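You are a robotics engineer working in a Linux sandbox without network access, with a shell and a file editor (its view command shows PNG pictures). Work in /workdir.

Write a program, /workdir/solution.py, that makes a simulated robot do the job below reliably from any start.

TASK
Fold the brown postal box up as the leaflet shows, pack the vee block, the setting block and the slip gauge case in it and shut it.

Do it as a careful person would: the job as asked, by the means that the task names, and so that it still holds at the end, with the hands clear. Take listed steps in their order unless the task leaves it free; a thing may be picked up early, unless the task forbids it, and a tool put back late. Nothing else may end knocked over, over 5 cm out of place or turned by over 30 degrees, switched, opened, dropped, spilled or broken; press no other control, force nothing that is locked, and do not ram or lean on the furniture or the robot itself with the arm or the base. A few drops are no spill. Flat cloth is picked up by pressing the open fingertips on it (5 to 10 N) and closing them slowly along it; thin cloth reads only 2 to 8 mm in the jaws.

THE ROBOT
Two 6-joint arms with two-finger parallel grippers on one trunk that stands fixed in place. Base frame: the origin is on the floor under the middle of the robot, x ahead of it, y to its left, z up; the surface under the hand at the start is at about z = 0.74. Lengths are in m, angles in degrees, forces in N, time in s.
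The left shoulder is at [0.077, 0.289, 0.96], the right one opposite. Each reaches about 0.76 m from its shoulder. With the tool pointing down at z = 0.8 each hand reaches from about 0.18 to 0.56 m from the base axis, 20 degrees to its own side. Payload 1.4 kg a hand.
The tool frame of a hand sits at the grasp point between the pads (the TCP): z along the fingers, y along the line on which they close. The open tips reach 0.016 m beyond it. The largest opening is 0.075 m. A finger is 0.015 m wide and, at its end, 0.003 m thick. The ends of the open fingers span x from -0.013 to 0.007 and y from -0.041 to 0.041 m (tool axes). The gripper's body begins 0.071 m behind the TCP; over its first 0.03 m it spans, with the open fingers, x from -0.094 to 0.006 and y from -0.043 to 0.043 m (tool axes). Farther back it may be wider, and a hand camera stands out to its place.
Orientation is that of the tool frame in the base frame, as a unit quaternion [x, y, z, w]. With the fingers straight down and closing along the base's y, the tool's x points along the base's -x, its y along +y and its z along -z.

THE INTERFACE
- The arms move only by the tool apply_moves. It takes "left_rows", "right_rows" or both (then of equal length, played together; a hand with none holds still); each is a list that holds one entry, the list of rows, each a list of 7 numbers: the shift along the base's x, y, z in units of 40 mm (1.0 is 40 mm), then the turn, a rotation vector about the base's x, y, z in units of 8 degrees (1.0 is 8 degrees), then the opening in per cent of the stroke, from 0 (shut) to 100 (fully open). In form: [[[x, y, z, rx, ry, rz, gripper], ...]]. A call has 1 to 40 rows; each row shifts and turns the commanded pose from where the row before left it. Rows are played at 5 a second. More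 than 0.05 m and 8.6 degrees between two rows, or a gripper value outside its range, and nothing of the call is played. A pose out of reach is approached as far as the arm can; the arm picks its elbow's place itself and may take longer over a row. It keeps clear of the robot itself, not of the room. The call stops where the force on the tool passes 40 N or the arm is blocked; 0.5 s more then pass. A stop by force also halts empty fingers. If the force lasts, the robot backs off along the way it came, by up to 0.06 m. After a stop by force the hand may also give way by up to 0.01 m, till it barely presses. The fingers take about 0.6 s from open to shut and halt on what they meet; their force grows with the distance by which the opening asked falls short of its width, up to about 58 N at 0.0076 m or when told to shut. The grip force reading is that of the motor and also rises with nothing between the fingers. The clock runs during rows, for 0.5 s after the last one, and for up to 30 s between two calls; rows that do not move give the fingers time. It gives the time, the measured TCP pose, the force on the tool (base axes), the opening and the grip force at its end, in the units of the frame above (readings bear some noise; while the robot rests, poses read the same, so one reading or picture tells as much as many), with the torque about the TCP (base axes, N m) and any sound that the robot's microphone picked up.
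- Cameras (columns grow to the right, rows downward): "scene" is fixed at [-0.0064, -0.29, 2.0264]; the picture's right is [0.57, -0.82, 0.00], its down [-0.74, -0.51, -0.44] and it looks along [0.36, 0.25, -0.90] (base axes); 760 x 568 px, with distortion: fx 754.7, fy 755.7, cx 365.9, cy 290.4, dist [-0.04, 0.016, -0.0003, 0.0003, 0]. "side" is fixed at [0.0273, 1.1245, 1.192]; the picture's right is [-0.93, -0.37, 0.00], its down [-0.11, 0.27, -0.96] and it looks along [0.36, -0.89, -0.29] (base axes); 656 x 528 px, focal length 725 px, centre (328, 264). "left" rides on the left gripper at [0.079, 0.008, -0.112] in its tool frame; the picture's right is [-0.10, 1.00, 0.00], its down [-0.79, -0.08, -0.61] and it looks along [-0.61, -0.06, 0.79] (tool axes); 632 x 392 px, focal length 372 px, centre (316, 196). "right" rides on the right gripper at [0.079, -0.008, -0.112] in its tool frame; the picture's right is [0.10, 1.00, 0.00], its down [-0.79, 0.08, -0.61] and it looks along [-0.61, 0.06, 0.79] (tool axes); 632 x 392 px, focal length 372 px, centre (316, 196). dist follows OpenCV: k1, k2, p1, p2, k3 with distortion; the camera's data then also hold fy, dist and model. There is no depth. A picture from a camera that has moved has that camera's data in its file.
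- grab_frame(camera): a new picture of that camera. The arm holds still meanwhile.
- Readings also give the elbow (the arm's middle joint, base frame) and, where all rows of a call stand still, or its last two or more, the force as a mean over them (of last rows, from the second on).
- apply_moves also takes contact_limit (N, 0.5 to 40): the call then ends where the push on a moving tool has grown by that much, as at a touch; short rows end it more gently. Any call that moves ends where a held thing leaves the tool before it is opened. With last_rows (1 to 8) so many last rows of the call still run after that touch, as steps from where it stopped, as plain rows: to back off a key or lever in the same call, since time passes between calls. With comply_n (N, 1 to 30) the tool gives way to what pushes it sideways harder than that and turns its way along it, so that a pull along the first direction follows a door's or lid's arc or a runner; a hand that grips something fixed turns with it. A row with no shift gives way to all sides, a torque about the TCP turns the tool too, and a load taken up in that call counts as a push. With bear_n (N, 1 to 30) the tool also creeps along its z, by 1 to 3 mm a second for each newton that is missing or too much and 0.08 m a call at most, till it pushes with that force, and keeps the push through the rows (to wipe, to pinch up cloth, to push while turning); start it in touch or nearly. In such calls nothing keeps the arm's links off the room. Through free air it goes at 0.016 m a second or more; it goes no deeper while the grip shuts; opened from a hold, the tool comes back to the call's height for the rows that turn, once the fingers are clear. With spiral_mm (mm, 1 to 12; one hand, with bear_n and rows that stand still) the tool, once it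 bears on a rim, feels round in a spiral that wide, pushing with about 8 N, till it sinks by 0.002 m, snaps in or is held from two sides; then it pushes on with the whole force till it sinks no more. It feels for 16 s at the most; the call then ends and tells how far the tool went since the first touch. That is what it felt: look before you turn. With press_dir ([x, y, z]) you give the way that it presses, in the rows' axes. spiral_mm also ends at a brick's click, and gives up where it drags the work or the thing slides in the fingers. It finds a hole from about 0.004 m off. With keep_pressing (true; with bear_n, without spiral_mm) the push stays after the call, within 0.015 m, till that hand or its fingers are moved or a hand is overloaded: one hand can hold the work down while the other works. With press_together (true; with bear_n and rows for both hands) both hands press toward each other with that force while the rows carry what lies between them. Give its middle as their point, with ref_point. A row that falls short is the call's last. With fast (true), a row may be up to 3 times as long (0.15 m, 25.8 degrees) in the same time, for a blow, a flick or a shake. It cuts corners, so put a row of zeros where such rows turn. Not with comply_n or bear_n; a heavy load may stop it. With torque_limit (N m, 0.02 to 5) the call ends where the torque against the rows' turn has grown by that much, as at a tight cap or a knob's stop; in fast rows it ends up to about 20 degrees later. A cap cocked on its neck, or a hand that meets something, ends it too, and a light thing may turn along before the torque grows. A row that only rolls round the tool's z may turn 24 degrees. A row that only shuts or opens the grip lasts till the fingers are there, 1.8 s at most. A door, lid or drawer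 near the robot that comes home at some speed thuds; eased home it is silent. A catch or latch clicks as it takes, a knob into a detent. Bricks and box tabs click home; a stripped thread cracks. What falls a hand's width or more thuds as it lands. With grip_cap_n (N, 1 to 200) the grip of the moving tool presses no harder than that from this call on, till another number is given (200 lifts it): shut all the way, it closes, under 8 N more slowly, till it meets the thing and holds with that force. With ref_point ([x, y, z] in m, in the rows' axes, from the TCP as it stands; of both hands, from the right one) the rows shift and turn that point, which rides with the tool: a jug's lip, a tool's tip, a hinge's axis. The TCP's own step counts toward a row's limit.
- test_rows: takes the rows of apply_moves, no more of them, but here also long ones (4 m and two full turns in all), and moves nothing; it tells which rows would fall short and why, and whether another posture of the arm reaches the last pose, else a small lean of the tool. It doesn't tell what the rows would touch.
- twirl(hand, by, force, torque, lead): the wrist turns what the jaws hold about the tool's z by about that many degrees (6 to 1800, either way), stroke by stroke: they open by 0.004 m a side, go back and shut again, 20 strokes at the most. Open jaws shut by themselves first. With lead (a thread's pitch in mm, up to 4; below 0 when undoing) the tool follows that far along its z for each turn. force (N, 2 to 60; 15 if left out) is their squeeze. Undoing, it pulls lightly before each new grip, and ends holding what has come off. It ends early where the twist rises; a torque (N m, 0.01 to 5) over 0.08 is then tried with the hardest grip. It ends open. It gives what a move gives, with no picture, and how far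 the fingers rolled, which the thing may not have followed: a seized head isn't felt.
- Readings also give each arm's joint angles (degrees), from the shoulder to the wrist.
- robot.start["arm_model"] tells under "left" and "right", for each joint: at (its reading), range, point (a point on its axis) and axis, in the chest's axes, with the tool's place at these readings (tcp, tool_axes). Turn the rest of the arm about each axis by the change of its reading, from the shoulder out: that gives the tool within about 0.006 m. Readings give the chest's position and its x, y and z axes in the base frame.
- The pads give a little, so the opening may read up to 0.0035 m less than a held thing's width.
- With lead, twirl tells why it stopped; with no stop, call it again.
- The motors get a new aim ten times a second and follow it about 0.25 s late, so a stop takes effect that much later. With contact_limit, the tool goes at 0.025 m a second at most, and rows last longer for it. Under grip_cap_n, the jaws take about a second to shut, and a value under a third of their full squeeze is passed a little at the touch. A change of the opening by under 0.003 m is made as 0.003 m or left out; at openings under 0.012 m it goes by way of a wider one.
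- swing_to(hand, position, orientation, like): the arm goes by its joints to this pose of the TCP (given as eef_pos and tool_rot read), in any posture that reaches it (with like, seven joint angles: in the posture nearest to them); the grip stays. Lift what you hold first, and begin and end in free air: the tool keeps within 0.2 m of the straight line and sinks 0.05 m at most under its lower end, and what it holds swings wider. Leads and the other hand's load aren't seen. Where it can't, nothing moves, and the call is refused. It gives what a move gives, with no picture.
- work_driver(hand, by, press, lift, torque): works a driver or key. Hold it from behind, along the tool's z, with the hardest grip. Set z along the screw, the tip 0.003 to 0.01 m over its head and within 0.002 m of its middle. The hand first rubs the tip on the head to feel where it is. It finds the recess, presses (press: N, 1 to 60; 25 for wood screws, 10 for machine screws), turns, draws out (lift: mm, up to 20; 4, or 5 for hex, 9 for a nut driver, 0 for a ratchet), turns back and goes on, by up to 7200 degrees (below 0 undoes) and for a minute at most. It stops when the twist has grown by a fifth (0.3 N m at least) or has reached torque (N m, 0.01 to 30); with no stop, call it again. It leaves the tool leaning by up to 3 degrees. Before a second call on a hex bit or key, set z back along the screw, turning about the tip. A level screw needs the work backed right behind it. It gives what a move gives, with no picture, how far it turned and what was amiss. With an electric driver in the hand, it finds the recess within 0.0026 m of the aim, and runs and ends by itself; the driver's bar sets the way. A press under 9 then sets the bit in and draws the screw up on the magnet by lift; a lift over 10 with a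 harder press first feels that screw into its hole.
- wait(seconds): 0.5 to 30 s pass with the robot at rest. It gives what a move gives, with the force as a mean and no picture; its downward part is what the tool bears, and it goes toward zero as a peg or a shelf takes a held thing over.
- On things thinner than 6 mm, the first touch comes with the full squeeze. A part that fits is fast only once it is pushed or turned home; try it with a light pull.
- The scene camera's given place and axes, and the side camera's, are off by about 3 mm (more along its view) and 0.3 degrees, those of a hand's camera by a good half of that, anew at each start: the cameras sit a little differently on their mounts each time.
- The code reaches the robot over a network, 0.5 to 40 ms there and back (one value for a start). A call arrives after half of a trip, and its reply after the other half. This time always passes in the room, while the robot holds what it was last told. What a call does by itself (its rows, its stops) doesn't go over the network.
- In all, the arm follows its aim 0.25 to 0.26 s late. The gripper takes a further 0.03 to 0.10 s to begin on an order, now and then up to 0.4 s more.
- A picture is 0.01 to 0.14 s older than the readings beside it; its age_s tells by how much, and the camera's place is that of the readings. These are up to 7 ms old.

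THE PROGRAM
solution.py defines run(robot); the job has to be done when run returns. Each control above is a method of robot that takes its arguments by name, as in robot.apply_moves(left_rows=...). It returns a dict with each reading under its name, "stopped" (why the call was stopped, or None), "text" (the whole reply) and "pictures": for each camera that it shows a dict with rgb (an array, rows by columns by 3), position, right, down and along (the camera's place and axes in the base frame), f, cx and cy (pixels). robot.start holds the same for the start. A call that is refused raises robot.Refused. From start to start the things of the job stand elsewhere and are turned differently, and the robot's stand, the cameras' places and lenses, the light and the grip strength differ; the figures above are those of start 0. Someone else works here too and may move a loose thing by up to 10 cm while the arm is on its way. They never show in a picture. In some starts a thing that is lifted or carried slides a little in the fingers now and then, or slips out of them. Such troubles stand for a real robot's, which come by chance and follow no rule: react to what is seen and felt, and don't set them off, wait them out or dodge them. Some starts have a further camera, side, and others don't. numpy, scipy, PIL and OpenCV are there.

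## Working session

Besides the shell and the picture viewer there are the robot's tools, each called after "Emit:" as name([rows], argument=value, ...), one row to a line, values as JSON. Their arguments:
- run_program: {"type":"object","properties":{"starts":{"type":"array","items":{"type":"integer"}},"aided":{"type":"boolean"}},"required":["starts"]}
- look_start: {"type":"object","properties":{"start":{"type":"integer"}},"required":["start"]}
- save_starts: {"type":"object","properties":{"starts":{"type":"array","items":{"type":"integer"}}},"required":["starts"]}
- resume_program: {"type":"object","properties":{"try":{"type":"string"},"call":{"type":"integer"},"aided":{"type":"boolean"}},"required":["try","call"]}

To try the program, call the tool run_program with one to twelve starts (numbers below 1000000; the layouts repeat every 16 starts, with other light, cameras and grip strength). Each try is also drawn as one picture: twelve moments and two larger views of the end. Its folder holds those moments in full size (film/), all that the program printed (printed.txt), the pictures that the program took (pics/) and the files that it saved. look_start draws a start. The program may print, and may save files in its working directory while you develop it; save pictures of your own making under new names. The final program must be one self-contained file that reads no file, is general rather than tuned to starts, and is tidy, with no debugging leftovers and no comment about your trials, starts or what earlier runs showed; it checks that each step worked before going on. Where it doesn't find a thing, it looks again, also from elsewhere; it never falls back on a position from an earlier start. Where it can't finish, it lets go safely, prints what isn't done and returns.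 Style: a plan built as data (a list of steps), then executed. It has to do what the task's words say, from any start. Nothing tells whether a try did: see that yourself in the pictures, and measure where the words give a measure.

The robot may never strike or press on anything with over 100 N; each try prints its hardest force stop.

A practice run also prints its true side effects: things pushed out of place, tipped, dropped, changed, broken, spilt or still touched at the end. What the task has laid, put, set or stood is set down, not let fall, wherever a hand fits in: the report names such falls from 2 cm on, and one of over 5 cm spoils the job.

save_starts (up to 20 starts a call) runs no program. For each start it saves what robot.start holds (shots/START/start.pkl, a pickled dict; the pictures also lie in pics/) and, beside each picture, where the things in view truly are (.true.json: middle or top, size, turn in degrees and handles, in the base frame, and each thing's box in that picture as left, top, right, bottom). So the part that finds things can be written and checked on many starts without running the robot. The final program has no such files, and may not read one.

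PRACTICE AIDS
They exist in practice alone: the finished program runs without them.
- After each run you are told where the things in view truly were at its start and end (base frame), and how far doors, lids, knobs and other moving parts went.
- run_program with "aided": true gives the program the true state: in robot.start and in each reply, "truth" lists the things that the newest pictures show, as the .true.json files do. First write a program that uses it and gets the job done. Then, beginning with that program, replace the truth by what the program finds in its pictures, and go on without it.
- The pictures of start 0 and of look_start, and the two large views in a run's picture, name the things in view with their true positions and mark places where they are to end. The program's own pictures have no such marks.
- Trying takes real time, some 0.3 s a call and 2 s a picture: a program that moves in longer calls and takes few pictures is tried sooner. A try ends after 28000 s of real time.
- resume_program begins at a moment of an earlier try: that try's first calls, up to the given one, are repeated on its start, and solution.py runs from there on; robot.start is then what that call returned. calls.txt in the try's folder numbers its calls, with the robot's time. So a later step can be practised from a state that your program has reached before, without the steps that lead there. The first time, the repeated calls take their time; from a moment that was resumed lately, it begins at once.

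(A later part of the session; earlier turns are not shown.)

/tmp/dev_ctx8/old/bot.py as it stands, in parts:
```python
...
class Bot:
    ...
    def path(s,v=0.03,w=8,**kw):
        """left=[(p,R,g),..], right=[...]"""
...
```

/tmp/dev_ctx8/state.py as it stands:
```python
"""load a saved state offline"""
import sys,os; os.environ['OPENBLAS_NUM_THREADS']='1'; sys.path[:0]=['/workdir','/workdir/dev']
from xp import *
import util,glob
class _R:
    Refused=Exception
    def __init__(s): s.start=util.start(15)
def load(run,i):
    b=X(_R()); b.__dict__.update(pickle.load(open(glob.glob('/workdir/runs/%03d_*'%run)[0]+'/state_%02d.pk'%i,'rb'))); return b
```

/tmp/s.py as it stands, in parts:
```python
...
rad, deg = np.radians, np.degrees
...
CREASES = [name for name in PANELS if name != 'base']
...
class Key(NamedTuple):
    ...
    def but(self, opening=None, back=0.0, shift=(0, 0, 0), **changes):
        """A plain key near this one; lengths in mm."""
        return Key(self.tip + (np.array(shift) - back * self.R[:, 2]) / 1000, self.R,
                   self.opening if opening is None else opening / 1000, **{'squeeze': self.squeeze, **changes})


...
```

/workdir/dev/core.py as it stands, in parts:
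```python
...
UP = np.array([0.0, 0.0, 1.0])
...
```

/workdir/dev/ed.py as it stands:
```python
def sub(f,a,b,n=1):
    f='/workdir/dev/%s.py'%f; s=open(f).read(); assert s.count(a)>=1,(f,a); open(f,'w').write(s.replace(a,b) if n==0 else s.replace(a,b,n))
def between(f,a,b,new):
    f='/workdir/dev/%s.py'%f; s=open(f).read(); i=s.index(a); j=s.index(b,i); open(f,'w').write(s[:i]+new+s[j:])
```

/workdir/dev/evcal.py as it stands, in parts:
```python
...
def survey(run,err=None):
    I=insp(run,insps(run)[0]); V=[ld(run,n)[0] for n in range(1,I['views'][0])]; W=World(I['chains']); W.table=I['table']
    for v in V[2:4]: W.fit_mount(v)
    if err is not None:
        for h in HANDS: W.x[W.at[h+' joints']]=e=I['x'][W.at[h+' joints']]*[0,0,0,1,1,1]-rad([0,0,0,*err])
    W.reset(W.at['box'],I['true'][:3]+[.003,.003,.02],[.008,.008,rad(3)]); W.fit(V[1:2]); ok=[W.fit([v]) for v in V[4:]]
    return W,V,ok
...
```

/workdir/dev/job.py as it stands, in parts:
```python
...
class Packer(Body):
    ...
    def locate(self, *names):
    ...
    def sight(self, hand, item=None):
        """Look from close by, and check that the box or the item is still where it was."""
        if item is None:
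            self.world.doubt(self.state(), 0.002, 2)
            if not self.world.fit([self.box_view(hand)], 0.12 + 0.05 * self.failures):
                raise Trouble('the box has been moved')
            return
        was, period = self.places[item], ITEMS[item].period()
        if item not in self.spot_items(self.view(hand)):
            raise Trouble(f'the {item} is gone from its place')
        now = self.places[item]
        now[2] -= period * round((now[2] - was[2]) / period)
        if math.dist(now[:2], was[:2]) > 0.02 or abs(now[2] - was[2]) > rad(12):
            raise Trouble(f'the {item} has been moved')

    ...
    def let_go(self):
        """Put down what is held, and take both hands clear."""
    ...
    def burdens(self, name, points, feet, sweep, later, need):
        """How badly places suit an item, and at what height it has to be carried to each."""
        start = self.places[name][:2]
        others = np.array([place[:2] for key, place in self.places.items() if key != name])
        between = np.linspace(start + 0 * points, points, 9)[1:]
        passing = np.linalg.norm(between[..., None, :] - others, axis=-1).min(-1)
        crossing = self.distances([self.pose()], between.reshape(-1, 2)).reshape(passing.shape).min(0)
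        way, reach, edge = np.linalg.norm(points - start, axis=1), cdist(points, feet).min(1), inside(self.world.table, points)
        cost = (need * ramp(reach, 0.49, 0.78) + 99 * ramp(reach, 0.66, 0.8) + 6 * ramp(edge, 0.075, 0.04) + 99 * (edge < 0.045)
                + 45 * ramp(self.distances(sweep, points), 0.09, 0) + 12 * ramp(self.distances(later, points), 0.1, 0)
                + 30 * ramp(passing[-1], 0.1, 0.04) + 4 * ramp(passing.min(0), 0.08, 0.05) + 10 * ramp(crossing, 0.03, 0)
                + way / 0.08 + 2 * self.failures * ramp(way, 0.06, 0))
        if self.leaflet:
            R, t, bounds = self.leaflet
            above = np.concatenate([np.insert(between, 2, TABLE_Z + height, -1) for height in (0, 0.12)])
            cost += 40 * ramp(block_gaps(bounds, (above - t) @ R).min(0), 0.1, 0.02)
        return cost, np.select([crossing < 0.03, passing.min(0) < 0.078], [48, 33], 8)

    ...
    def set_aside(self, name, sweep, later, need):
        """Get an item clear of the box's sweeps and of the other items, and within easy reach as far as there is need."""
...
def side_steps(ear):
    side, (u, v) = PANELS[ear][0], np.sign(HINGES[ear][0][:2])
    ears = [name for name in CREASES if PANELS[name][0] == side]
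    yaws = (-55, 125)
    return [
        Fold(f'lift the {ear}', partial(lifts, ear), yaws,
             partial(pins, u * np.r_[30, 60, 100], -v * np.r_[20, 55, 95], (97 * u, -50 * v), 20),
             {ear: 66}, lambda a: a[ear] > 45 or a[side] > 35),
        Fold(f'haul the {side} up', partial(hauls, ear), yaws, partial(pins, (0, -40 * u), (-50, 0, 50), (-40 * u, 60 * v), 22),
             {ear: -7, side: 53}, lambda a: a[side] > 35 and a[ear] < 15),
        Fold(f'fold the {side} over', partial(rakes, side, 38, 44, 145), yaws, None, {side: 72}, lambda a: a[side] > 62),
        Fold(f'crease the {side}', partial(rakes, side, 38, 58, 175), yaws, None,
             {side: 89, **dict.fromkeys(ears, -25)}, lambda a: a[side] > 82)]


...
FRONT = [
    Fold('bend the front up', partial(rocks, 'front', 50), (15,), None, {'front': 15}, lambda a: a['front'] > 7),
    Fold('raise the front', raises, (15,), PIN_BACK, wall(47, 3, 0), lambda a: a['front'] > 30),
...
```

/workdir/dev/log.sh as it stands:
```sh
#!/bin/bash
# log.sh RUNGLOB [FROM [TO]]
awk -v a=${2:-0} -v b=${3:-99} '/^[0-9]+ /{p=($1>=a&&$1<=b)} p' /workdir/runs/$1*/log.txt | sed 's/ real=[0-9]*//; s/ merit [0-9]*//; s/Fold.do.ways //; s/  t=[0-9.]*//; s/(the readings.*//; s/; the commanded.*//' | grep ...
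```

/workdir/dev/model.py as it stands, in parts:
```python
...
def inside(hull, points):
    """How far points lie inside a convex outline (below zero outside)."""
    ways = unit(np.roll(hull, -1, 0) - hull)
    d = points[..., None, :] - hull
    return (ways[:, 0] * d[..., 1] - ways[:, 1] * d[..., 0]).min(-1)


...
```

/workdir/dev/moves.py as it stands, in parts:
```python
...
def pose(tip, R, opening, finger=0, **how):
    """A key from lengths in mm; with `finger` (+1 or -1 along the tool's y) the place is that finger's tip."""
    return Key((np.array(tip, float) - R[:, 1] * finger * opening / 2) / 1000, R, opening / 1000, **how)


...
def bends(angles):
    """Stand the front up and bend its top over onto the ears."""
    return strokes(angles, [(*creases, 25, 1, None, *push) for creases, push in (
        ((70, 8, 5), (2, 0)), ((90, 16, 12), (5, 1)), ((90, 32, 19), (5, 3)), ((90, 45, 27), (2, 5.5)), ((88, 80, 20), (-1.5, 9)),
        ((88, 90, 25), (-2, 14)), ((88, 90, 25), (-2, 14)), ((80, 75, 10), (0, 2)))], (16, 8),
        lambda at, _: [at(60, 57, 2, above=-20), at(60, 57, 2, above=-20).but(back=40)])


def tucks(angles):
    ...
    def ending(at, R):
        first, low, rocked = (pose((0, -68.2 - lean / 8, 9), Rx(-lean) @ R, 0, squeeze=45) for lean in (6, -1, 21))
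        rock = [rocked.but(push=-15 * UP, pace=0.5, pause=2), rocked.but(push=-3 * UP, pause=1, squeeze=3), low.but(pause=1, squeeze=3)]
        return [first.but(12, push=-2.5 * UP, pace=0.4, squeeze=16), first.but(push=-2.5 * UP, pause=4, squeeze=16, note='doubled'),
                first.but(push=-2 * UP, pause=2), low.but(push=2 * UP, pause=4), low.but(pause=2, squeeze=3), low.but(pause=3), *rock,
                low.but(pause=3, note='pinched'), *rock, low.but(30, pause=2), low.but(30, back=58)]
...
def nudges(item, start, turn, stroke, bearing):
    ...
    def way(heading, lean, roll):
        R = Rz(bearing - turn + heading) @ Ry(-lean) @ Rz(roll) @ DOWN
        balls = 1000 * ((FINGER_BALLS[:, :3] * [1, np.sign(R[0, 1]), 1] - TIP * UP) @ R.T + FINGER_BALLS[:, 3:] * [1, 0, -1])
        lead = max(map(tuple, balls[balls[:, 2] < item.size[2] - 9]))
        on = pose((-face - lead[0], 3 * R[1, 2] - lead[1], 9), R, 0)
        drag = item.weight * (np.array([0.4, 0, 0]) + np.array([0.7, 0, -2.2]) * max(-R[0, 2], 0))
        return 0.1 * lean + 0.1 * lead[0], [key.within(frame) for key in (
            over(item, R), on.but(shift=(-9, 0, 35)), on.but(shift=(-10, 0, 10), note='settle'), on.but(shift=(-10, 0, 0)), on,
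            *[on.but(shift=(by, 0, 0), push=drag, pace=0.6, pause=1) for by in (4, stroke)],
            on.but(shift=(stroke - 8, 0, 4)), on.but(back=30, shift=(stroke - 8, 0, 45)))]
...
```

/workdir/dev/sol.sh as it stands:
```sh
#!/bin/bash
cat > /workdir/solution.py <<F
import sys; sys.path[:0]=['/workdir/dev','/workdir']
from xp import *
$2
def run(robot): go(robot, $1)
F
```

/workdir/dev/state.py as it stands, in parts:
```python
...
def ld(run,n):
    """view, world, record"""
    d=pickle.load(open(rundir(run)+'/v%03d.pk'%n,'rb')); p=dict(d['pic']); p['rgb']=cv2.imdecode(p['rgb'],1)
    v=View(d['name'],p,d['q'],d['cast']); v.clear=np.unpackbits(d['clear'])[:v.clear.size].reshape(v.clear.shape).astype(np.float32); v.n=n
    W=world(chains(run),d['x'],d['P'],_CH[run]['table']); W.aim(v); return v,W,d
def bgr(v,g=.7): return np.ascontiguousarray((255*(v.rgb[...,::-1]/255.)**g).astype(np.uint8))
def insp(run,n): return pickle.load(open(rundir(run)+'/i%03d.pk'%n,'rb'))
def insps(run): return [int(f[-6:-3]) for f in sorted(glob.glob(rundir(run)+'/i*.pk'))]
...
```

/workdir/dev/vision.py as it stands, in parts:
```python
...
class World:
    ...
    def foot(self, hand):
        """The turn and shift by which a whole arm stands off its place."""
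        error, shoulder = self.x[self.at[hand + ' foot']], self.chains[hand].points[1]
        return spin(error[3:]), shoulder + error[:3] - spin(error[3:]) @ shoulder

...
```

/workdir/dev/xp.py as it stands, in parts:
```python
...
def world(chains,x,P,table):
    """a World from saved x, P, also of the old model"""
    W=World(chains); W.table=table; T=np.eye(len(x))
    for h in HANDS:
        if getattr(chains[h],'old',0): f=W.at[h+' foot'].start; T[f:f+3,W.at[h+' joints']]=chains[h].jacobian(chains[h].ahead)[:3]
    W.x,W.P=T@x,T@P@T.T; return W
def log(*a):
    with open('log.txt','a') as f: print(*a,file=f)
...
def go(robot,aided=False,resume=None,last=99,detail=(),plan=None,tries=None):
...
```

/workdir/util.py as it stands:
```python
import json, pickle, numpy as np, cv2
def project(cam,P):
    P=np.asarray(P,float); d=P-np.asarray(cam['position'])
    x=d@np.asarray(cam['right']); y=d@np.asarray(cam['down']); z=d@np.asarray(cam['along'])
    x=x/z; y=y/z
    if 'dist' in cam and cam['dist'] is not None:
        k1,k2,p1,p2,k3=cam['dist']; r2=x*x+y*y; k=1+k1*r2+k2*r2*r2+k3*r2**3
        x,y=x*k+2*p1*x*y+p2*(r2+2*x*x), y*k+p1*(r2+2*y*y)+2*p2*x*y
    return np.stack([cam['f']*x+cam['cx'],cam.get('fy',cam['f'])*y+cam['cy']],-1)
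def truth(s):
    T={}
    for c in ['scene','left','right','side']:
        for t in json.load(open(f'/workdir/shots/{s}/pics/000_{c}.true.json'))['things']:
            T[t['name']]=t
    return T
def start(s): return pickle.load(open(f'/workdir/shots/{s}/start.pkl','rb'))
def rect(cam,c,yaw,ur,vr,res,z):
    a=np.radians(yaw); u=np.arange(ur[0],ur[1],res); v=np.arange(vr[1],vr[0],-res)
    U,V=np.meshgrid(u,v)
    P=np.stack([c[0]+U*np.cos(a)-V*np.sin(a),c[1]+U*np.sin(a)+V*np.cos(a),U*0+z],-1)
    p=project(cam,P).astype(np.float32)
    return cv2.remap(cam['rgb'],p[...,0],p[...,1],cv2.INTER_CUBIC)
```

```bash
cd /workdir && python3 dev/evcal.py 2>/dev/null > /tmp/e1; sed 's/ok=\[W.fit(\[v\]) for v in V\[4:\]\]/P=W.P.copy(); [W.slacken(v.name,0) or W.fit([v]) for v in V[4:]]; W.P=P; ok=[W.slacken(v.name,0) or W.fit([v]) for v in V[4:]]/' dev/evcal.py > /tmp/e2.py; sed -i 's/ok=\[W.fit(\[v\])/ok=[W.slacken(v.name,0) or W.fit([v])/' dev/evcal.py;  python3 dev/evcal.py 1 2>/dev/null | cut -d' ' -f3- > /tmp/e3; python3 /tmp/e2.py 2>/dev/null | cut -d' ' -f3- | paste /tmp/e1 - /tmp/e3
```

```text
110_start10 (3,28) (4,10) (1,1) 6	(3,10) (1,1) 6	(3,10) (1,1) 6
110_start11 (4,3) (3,3) (1,1) 6	(3,3) (2,0) 6	(4,3) (1,0) 6
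110_start15 (4,4) (3,4) (0,1) 6	(3,4) (0,1) 6	(3,4) (0,2) 6 ((11, 0, 0), 1)
110_start2 (3,4) (3,3) (1,1) 6	(3,4) (0,1) 6	(3,4) (0,1) 6 ((-11, 0, 0), 10)
110_start8 (3,4) (4,4) (1,1) 6	(3,4) (1,1) 6	(3,4) (1,1) 6
110_start9 (4,3) (2,3) (3,1) 6	(3,3) (3,1) 6	(4,3) (2,1) 6
129_start0 (4,5) (4,3) (3,-0) 6	(4,3) (4,0) 6	(4,4) (4,1) 6
129_start12 (3,3) (3,2) (2,0) 6	(3,2) (2,-0) 6	(3,3) (2,-0) 6
129_start13 (4,4) (4,3) (1,-0) 6	(4,4) (0,-0) 6	(4,4) (0,-0) 6 ((11, 0, 0), 11)
129_start14 (3,4) (3,4) (2,-0) 6	(3,3) (1,-1) 6	(3,3) (1,-0) 6
129_start3 (3,3) (3,3) (2,-1) 6	(3,3) (2,-1) 6	(3,3) (2,-1) 6
129_start7 (4,7) (4,4) (2,2) 6	(4,5) (2,2) 6	(4,5) (2,2) 6 ((11, 0, 0), 11)
134_start18 (4,5) (4,3) (1,1) 6	(4,3) (0,1) 6	(4,3) (1,1) 6
134_start20 (4,5) (4,5) (3,1) 6	(3,4) (2,0) 6	(3,4) (1,0) 6
134_start21 (2,4) (3,4) (2,-3) 6	(3,4) (2,-2) 6	(3,4) (2,-2) 6 ((0, -8, 0), 1)
134_start22 (3,5) (2,4) (3,2) 6	(2,3) (3,2) 6	(2,3) (2,2) 6
134_start26 (5,25) (5,6) (1,1) 6	(4,6) (0,1) 6	(4,6) (1,1) 6 ((-11, 0, 0), 1)
134_start28 (3,2) (3,2) (1,1) 6	(3,2) (1,1) 6	(3,2) (1,1) 6
141_start26 (nan,8) (nan,5) (0,-0) 6	(nan,4) (1,0) 6	(nan,4) (0,1) 6
```

```bash
cd /workdir; dev/log.sh 134_start18 25 27 | grep -v "=> \|lies at" | cut -c1-130 | sed 's/shifts.//; s/ call=/ @/'; dev/log.sh 134_start20 0 27 | grep -B3 -A3 "row 4"; grep -h "row 4" runs/134_start{18,20}/log.txt | head -3 | cut -c1-300
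```

```text
25 pack the vee block @408
  move_box.by_grip left room 31 (box) #14 (401,97,27)
  Pack.do.ways right vee block room 14 (fingers) #107 (438,69,-14)
26 pack the setting block @438
  by_grip right setting block room 6 (joints) #83 (438,66,-13)
      (575,-114,120) -> (527,-155,-163)
26 pack the setting block @458
  Pack.do.ways right setting block room 19 (fingers) #45 (438,66,-13)
    sight v163 corr (0,-3,-1)
27 pack the slip gauge case @478
  by_push right slip gauge case room 14 (joints) #95 (438,65,-14)
    sight v169 corr (6,1,1)
     (15,110) (721,2,98) -> (682,97,115)
27 pack the slip gauge case @487
  by_push left slip gauge case room 8 (box) #71 (438,65,-14)
    sight v172 corr (2,-1,-3)
pack the slip gauge case: stopped in row 4 (left hand): the force on the tool passed its limit at 40 N 
27 pack the slip gauge case @503
  by_push left slip gauge case room 11 (joints) #91 (438,67,-13)
    sight v177 corr (3,0,-0)
     (180,70) (674,108,-66) -> (647,173,112)
27 pack the slip gauge case @513
  by_push left slip gauge case room 15 (fingers) #107 (438,67,-13)
    sight v180 corr (3,1,1)
     (330,70) (644,179,-67) -> (639,100,111)
27 pack the slip gauge case @522
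  by_push left slip gauge case room 19 (box) #45 (438,67,-13)
    sight v183 corr (4,-3,-1)
     (330,70) (637,102,111) -> (655,174,112)
27 pack the slip gauge case @530
  by_push left slip gauge case room 20 (leaflet) #107 (438,67,-13)
    sight v186 corr (3,0,-3)
     (135,70) (652,180,112) -> (631,110,112)
27 pack the slip gauge case @539
  by_push left slip gauge case room 19 (box) #25 (438,67,-13)
    sight v189 corr (3,-5,-3)
     (150,70) (630,111,112) -> (619,39,113)
27 pack the slip gauge case @548
  by_push right slip gauge case room 6 (joints) #91 (438,67,-13)
    sight v192 corr (5,-1,-1)
     (150,110) (619,42,113) -> (607,-79,113)
27 pack the slip gauge case @557
  by_push right slip gauge case room 18 (joints) #108 (438,67,-13)
     (90,110) (606,-77,113) -> (497,-123,113)
27 pack the slip gauge case @566
  Pack.do.ways right slip gauge case room 8 (box) #24 (438,67,-13)
    sight v198 corr (-2,-4,-4)
27 pack the slip gauge case call=510
  shifts.by_push right slip gauge case room 18 (joints) #71 (402,132,3)
    sight v187 corr (-1,-3,1)
pack the slip gauge case: stopped in row 4 (right hand): the force on the tool passed its limit at 40 N 
    => i188 box(0,-1,-0) peak 13 | err fr-14 w-+23
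27 pack the slip gauge case call=526
  shifts.by_push right slip gauge case room 19 (joints) #69 (402,132,2)
  TEXT stopped in row 4 (left hand): the force on the tool passed its limit at 40 N (the readings are from after the stop); the commanded pose is now the measured one
pack the slip gauge case: stopped in row 4 (left hand): the force on the tool passed its limit at 40 N (the readings are from after the stop); the commanded pose is now the measured one
  TEXT stopped in row 4 (right hand): the force on the tool passed its limit at 40 N (the readings are from after the stop); the commanded pose is now the measured one
```

```bash
cd /workdir && sed -n '511,522p' runs/134_start20/calls.txt | cut -c1-170; echo; sed -n '488,498p' runs/134_start18/calls.txt | cut -c1-170; dev/log.sh 134_start20 27 27 | cut -c1-120; cat > /tmp/b.py <<'E'
import sys; sys.path[:0]=['/workdir/dev']
from state import *
L=list(product(range(-32, 33, 8),(10, 30, 45, 55, 62),range(0, 360, 90))); print([L[i] for i in (71,69,91,95,107)])
cv2.imwrite('/workdir/v/a.png',np.hstack([bgr(ld((134,20),187)[0]),bgr(ld((134,18),172)[0])]))
E
python3 /tmp/b.py; grep -n "^FINGER_BALLS" -B3 -A12 dev/shape.py
```

```text
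511 1120.7 s grab_frame
512 1126.3 s apply_moves
513 1126.3 s grab_frame
514 1130.0 s apply_moves
515 1130.9 s apply_moves
516 1131.9 s apply_moves
517 1133.1 s apply_moves
518 1135.7 s apply_moves
519 1139.2 s apply_moves
520 1140.0 s swing_to
521 1142.4 s apply_moves
522 1143.7 s apply_moves

488 1100.3 s grab_frame
489 1105.7 s apply_moves
490 1105.8 s grab_frame
491 1109.5 s apply_moves
492 1110.5 s apply_moves
493 1111.4 s apply_moves
494 1112.7 s apply_moves
495 1115.0 s apply_moves
496 1118.4 s apply_moves
497 1119.2 s swing_to
498 1121.5 s apply_moves
27 pack the slip gauge case call=500
  shifts.by_push left slip gauge case room 10 (joints) #93 (402,132,3)
    sight v184 corr (5,2,-2)
     (180,110) (713,-14,68) -> (682,-125,75)
27 pack the slip gauge case call=510
  shifts.by_push right slip gauge case room 18 (joints) #71 (402,132,3)
    sight v187 corr (-1,-3,1)
pack the slip gauge case: stopped in row 4 (right hand): the force on the tool passed its limit at 40 N 
    => i188 box(0,-1,-0) peak 13 | err fr-14 w-+23
27 pack the slip gauge case call=526
  shifts.by_push right slip gauge case room 19 (joints) #69 (402,132,2)
     (90,110) (665,-123,72) -> (561,-92,74)
27 pack the slip gauge case call=535
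  Pack.do.ways right slip gauge case room 14 (joints) #26 (402,132,2)
    sight v195 corr (-2,-7,2)
    => i196 box(0,0,-0) peak 13 | err fr-14 w-+23
    lies at (6,43,-1) v199
[(-8, 45, 270), (-8, 45, 90), (0, 45, 270), (0, 55, 270), (8, 30, 270)]
1-from vision import *
2-
3-# Balls that stand for the hand, in mm: tool x, y, z and radius. A finger's y is counted out from its pad.
4:FINGER_BALLS = np.array([
5-    [4, 1.4, 14.5, 1.6], [-3.5, 1.4, 14.5, 1.6], [3, 2.5, 3, 3], [-12, 2.5, 3, 3], [2, 4, -11, 4.5], [-20, 4, -11, 4.5],
6-    [-1, 7, -26, 7.5], [-16, 7, -26, 7.5], [-31, 7, -28, 7.5], [-4, 13, -46, 12], [-26, 13, -46, 12],
7-    [-48, 11, -44, 11], [-68, 12, -51, 10], [-86, 12, -55, 10], [-6, 16, -62, 13], [-82, 16, -62, 13]]) / 1000
8-HAND_BALLS = np.array([
9-    [-44, 0, -90, 33], [-44, 0, -115, 33], [-44, 0, -140, 35], [-44, 0, -166, 40],
10-    [-18, 30, -72, 19], [-18, -30, -72, 19], [-70, 30, -72, 19], [-70, -30, -72, 19], [-14, 0, -72, 19],
11-    [-74, 0, -72, 19], [0, 0, -114, 10], [20, 0, -114, 10], [40, 0, -114, 11], [60, 0, -114, 12],
12-    [83, 0, -117, 24]]) / 1000
13-LINK_RADII = np.array([40, 45, 40, 55, 42, 36, 36, 36, 36, 40, 40]) / 1000
14-RADII = np.r_[FINGER_BALLS[:, 3], FINGER_BALLS[:, 3], HAND_BALLS[:, 3], LINK_RADII]
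15-HAND_COUNT = len(RADII) - len(LINK_RADII)
16-BALL_DEPTH = np.r_[TIP - FINGER_BALLS[:, 2], TIP - FINGER_BALLS[:, 2], np.ones(len(HAND_BALLS) + len(LINK_RADII))]
```

```bash
cd /workdir && python3 - <<'E'
import sys; sys.path[:0]=['dev']
from ed import *
sub('job',"""        if math.dist(now[:2], was[:2]) > 0.02 or abs""","""        if math.dist(now[:2], was[:2]) > (0.035 if self.failures else 0.02) or abs""")
sub('job',"""        way, reach, edge = np.linalg.norm(points - start, axis=1), cdist(points, feet).min(1), inside(self.world.table, points)
""","""        way, edge = np.linalg.norm(points - start, axis=1), inside(self.world.table, points)
        reach = (cdist(points, feet) + [ACROSS_LID * (foot[1] > 0) for foot in feet]).min(1)
""")
sub('job',"HANDY = ","ACROSS_LID = 0.07\nHANDY = ")
E
cat > solution.py <<'E'
import sys; sys.path[:0]=['/workdir/dev','/workdir']
from xp import *
def run(robot):
    b=go(robot,last=0); b.step='n'; n='slip gauge case'
    for i in range(2):
        b.detail=('n',)*i; b.locate(n)
        try: b.set_aside(n,[b.pose()],[b.pose()],45)
        except Trouble as t: log(t); b.let_go()
E
```

```text
(no output)
```

Emit:
run_program(starts=[20], aided=true)

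```text
start 20: the program ran to its end; ended at 79 s after 50 calls; force stops 0; side effects: none; picture: runs/142_start20/film.png
truly, at the start (base frame, m): brown postal box middle [0.377, 0.148, 0.741], turned -55.0 degrees; vee block middle [0.652, -0.135, 0.752], turned -51.0 degrees; brown postal box inside top [0.378, 0.149, 0.743], turned -55.0 degrees; setting block middle [0.594, -0.062, 0.75], turned -152.0 degrees; slip gauge case middle [0.717, -0.023, 0.751], turned 67.0 degrees; brown postal box left side middle [0.319, 0.23, 0.741], turned to 0.0 degrees (shut 90.0, open 0.0); brown postal box left back ear middle [0.393, 0.282, 0.741], turned to 0.0 degrees (shut 90.0, open 0.0); brown postal box left front ear middle [0.244, 0.177, 0.741], turned to 0.0 degrees (shut 90.0, open 0.0); brown postal box back wall middle [0.451, 0.2, 0.741], turned to -0.0 degrees (shut 90.0, open 0.0); brown postal box front wall middle [0.303, 0.096, 0.741], turned to -0.0 degrees (shut 90.0, open 0.0); brown postal box wall top middle [0.284, 0.083, 0.741], turned to 0.0 degrees (shut 90.0, open 0.0); brown postal box inner wall middle [0.266, 0.07, 0.741], turned to 0.0 degrees (shut 90.0, open 0.0); brown postal box right side middle [0.435, 0.066, 0.741], turned to 0.0 degrees (shut 90.0, open 0.0); brown postal box left lid wing middle [0.471, 0.326, 0.741], turned to 0.0 degrees (shut 90.0, open 0.0); brown postal box lid middle [0.521, 0.25, 0.741], turned to 0.0 degrees (shut 90.0, open 0.0); brown postal box right back ear middle [0.508, 0.118, 0.741], turned to 0.0 degrees (shut 90.0, open 0.0)
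truly, at the end (base frame, m): brown postal box middle [0.377, 0.148, 0.741], turned -55.0 degrees; vee block middle [0.651, -0.135, 0.752], turned -50.0 degrees; brown postal box inside top [0.378, 0.149, 0.743], turned -55.0 degrees; setting block middle [0.594, -0.062, 0.75], turned -152.0 degrees; slip gauge case middle [0.636, 0.012, 0.751], turned 60.0 degrees; brown postal box left back ear middle [0.393, 0.282, 0.741], turned to 0.0 degrees (shut 90.0, open 0.0); brown postal box left side middle [0.319, 0.23, 0.741], turned to 0.0 degrees (shut 90.0, open 0.0); brown postal box left lid wing middle [0.471, 0.326, 0.741], turned to 0.0 degrees (shut 90.0, open 0.0); brown postal box left front ear middle [0.244, 0.177, 0.741], turned to 0.0 degrees (shut 90.0, open 0.0); brown postal box back wall middle [0.451, 0.2, 0.741], turned to -0.0 degrees (shut 90.0, open 0.0); brown postal box lid middle [0.521, 0.25, 0.741], turned to 0.0 degrees (shut 90.0, open 0.0); brown postal box front wall middle [0.303, 0.096, 0.741], turned to -0.0 degrees (shut 90.0, open 0.0); brown postal box lid flap middle [0.587, 0.296, 0.741], turned to 0.0 degrees (shut 90.0, open 0.0); brown postal box wall top middle [0.284, 0.083, 0.741], turned to 0.0 degrees (shut 90.0, open 0.0); brown postal box inner wall middle [0.266, 0.07, 0.741], turned to 0.0 degrees (shut 90.0, open 0.0); brown postal box right front ear middle [0.36, 0.013, 0.741], turned to 0.0 degrees (shut 90.0, open 0.0)
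truly, parts that move: brown postal box left side turns from 90 (shut) to 0 (open) degrees: 0 at the start, 0 to 0 on the way, 0 at the end; brown postal box left back ear turns from 90 (shut) to 0 (open) degrees: 0 at the start, 0 to 0 on the way, 0 at the end; brown postal box left front ear turns from 90 (shut) to 0 (open) degrees: 0 at the start, 0 to 0 on the way, 0 at the end; brown postal box back wall turns from 90 (shut) to 0 (open) degrees: -0 at the start, -0 to -0 on the way, -0 at the end; brown postal box front wall turns from 90 (shut) to 0 (open) degrees: -0 at the start, -0 to -0 on the way, -0 at the end; brown postal box wall top turns from 90 (shut) to 0 (open) degrees: 0 at the start, 0 to 0 on the way, 0 at the end; brown postal box inner wall turns from 90 (shut) to 0 (open) degrees: 0 at the start, 0 to 0 on the way, 0 at the end; brown postal box right side turns from 90 (shut) to 0 (open) degrees: 0 at the start, 0 to 0 on the way, 0 at the end
left: []
```

```bash
cd /workdir && dev/log.sh 142
```

```text
0 find the blank and the items call=0
    => i11 box(-2,0,0) peak 9
LEFT [] t=30
  shifts.by_push left slip gauge case room 7 (table) #97 (377,150,-55)
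    sight v16 corr (11,2,-1)
     (180,70) (730,-21,68) -> (689,-79,63)
  shifts.by_push right slip gauge case room 10 (joints) #51 (377,150,-55)
    sight v19 corr (-3,-1,-1)
   (326,87,74) r d(-1,0,-2) F(0,0,1) g75/0 a(-1,0,0) box(1,-1,-0) 
   (431,141,44) r d(3,0,0) F(0,-1,0) g10/0 a(0,0,-0) box(1,-1,-0) 
   (432,141,19) r d(0,-4,-4) F(0,0,-0) g0/34 a(-1,0,0) box(1,-1,-0) 
   (432,141,9) r d(2,-1,-2) F(0,0,0) g0/34 a(0,0,-0) box(1,-1,-0) 
   (422,141,9) r d(1,-3,-7) F(0,-1,1) g0/34 a(-1,0,-0) box(1,-1,-0) 
   (418,141,9) r d(-3,-4,-9) F(-1,-2,0) g0/34 a(-1,1,-0) box(1,-1,-0) 
   (312,146,9) r d(-6,0,-4) F(-1,-1,-0) g0/34 a(0,0,1) box(1,-1,-0) 
   (320,146,13) r d(4,-1,-5) F(-1,-2,2) g0/34 a(0,0,-0) box(1,-1,-0) 
   (309,128,75) r d(1,1,-2) F(0,-2,1) g0/34 a(0,0,0) box(1,-1,-0) 
     (60,110) (690,-79,63) -> (636,12,60)
```

```bash
cd /workdir && python3 - <<'E'
import sys; sys.path[:0]=['dev']
from ed import *
sub('moves',"item.size[2] - 9]))","item.size[2] - 10]))")
sub('moves',"- lead[1], 9), R, 0)","- lead[1], 11), R, 0)")
E
cat > /tmp/b.py <<'E'
import sys; sys.path[:0]=['/workdir/dev']
from state import *
for d in sorted(glob.glob('/workdir/runs/1[0-9][0-9]_*')):
    if int(d[14:17])<int(sys.argv[1]): continue
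    out=[]
    for n in insps(d):
        I=insp(d,n); g=lambda k,c:deg(I[k][3+CREASES.index(c)])
        for s in ('side-','side+'):
            if s in I['step'] and g('before',s)!=g('after',s): out.append('%s%s %.0f/%.0f'%(I['step'][0],s[-1],g('true',s),g('est',s)))
        if I['step'] in ('bend the front up','bend its top over') and g('before','front')!=g('after','front'): out.append('| %.0f,%.0f'%(g('true','side-'),g('true','side+')))
    if len(out)>2: print(d[14:].replace('start',''),*out)
E
python3 /tmp/b.py 110
```

```text
110_10 h- 52/51 f- 69/66 c- 88/86
110_11 h- 53/48 f- 71/68 c- 90/87 h+ 52/50 f+ 68/64 c+ 90/86 | 89,89 | 90,90
110_15 h- 52/47 f- 68/63 c- 86/83 h+ 52/50 f+ 72/68 c+ 90/86 | 87,89 | 87,90
110_2 h- 52/51 f- 70/67 c- 91/87 h+ 53/50 f+ 70/66 c+ 89/85 | 90,88 | 91,89
110_8 h- 53/51 f- 71/68 c- 90/87 h+ 52/50 f+ 67/65 c+ 88/85 | 88,88 | 90,88
110_9 h- 52/48 f- 70/65 c- 87/84 h+ 52/54 f+ 70/65 c+ 90/88 | 87,88 | 87,90
129_0 h- 52/51 f- 69/67 c- 89/88 h+ 52/50 f+ 69/65 c+ 86/83 | 89,86 | 90,86
129_12 h- 52/42 f- 69/65 c- 86/82 c- 94/99 h+ 52/51 f+ 70/66 c+ 90/84 | 90,90 | 90,90
129_13 h- 52/47 f- 71/64 c- 90/84 h+ 52/49 f+ 70/65 c+ 88/82 | 85,87 | 90,89
129_14 h- 53/48 f- 65/61 f- 73/70 c- 88/85 h+ 52/50 f+ 72/69 c+ 90/86 | 88,88 | 88,90
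129_3 h- 52/40 f- 70/68 c- 89/97 h+ 52/49 f+ 67/62 f+ 72/67 c+ 91/92 | 89,89 | 89,90
129_7 h- 52/50 f- 70/65 c- 87/83 h+ 52/49 f+ 70/65 c+ 88/84 | 87,87 | 87,88
134_18 h- 52/50 f- 70/67 c- 89/86 h+ 53/48 f+ 67/61 f+ 71/65 c+ 85/80 c+ 94/90 | 89,90 | 90,90
134_20 h- 52/47 f- 67/63 c- 70/67 c- 73/70 c- 76/73 c- 89/86 h+ 52/50 f+ 68/62 c+ 88/84 | 80,88 | 89,89
134_21 h- 52/54 f- 70/69 c- 89/88 h+ 0/0 h+ 53/56 f+ 70/64 c+ 87/84 | 89,87 | 90,87
134_22 h- 52/51 f- 71/68 c- 88/85 h+ 52/55 f+ 70/65 c+ 82/83 | 88,82 | 78,77 | 78,77 | 78,77 | 78,77 | 78,77 | 78,77 | 78,77 | 78,77
134_26 h- 52/52 f- 69/66 c- 87/85 h+ 52/49 f+ 69/65 c+ 89/85 | 87,88 | 87,90
134_28 h- 52/42 f- 65/61 f- 73/67 c- 86/82 h+ 52/54 f+ 69/66 c+ 89/85 | 86,89 | 86,89
139_20 f- 71/67 c- 91/88 h+ 52/49 f+ 66/61
```

```bash
cd /workdir && for s in 18 20; do dev/log.sh 134_start$s 16 17 | cut -c1-140; c=$(grep -m1 "^16 " runs/134_start$s/log.txt | sed 's/.*call=//; s/ .*//'); sed -n "$((c+1)),$((c+18))p" runs/134_start$s/calls.txt | awk '{printf "%s:%.1f%s ", $1, $2-t, substr($4,1,1); t=$2}'; echo; done;  s=28; c=$(grep -m1 "^16 " runs/134_start$s/log.txt | sed 's/.*call=//; s/ .*//'); sed -n "$((c+1)),$((c+18))p" runs/134_start$s/calls.txt | awk '{printf "%s:%.1f%s ", $1, $2-t, substr($4,1,1); t=$2}'
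```

```text
16 roll the inner wall over call=291
  right room 14 (box 22) #6 (406,71,23)
  TEXT heard: click, click
roll the inner wall over: stopped in row 2 (right hand): the force on the tool passed its limit at 40 N 
    => i113 box(-2,-1,0) fr=89 tp=80 in=98 peak 25 | err tp+10 in-8
17 press its tabs home call=317
  right room 15 (joints) #27 (405,70,24)
    => i117 box(0,0,-0) tp=92 in=87 peak 11
292:695.4a 293:2.6a 294:2.6a 295:0.0g 296:2.5a 297:1.0a 298:0.9a 299:6.4a 300:1.8a 301:3.3a 302:2.4a 303:1.1a 304:3.8a 305:2.5a 306:1.4a 307:2.9a 308:0.8a 309:2.4a 
16 roll the inner wall over call=318
  right room 19 (box 19) #0 (404,112,24)
roll the inner wall over: stopped in row 2 (right hand): the force on the tool passed its limit at 40 N 
    => i123 box(0,0,1) fe-=90 fe+=90 fr=90 tp=76 in=103 peak 28 | err tp+14 in-13
17 press its tabs home call=341
  left room 20 (joints) #27 (404,113,25)
  TEXT heard: click, click
    => i127 box(1,0,-0) tp=90 in=89 peak 11
319:708.8a 320:2.6a 321:2.6a 322:0.0g 323:2.5a 324:1.0a 325:0.9a 326:6.4a 327:1.7a 328:3.4a 329:2.3a 330:1.1a 331:3.9a 332:0.9a 333:2.5a 334:3.6a 335:0.8s 336:2.3a 
275:637.9a 276:2.5a 277:2.6a 278:0.0g 279:2.5a 280:0.9a 281:8.6a 282:0.7a 283:2.3a 284:1.2a 285:3.7a 286:2.7a 287:1.8a 288:0.7a 289:1.4a 290:2.9a 291:2.7a 292:1.8a 
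```

```bash
cd /workdir && python3 - <<'E'
import sys; sys.path[:0]=['dev']
from ed import *
sub('moves',"rocked.but(push=-15 * UP","rocked.but(push=-12 * UP")
sub('job',"lambda a: a[side] > 82","lambda a: a[side] > 84")
E
dev/sol.sh ""; time python3 dev/mock.py 26 2>&1 | tail -22 | cut -c1-120
```

```text
25 pack the vee block  t=783.1 call=339 real=57
  shifts.by_push left vee block room 29 merit 107 (box) #11 (440,70,-14)
     (0,35) (607,26,752)
25 pack the vee block  t=797.1 call=345 real=60
  shifts.by_push left vee block room 12 merit 103 (joints) #31 (440,70,-14)
     (15,110) (560,-74,752)
25 pack the vee block  t=813.5 call=351 real=62
  Pack.do.ways right vee block room 16 merit 106 (fingers) #102 (440,70,-14)
     (563,-71) -> (476,39)
26 pack the setting block  t=836.1 call=363 real=63
  Pack.do.ways right setting block room 18 merit 115 (joints) #45 (440,70,-14)
     (529,-172) -> (407,56)
27 pack the slip gauge case  t=858.5 call=375 real=63
  shifts.by_push right slip gauge case room 7 merit 97 (joints) #113 (440,70,-14)
     (15,110) (568,-126,803)
27 pack the slip gauge case  t=874.7 call=381 real=64
  Pack.do.ways right slip gauge case room 16 merit 108 (setting block) #59 (440,70,-14)
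     (573,-124) -> (455,108)
28 shut the lid  t=898.7 call=393 real=65
  Fold.do.ways left room 15 merit 110 (joints) #9 (440,70,-14)
LEFT [] t=927 real=65

real	1m5.806s
user	1m2.480s
sys	0m2.083s
```

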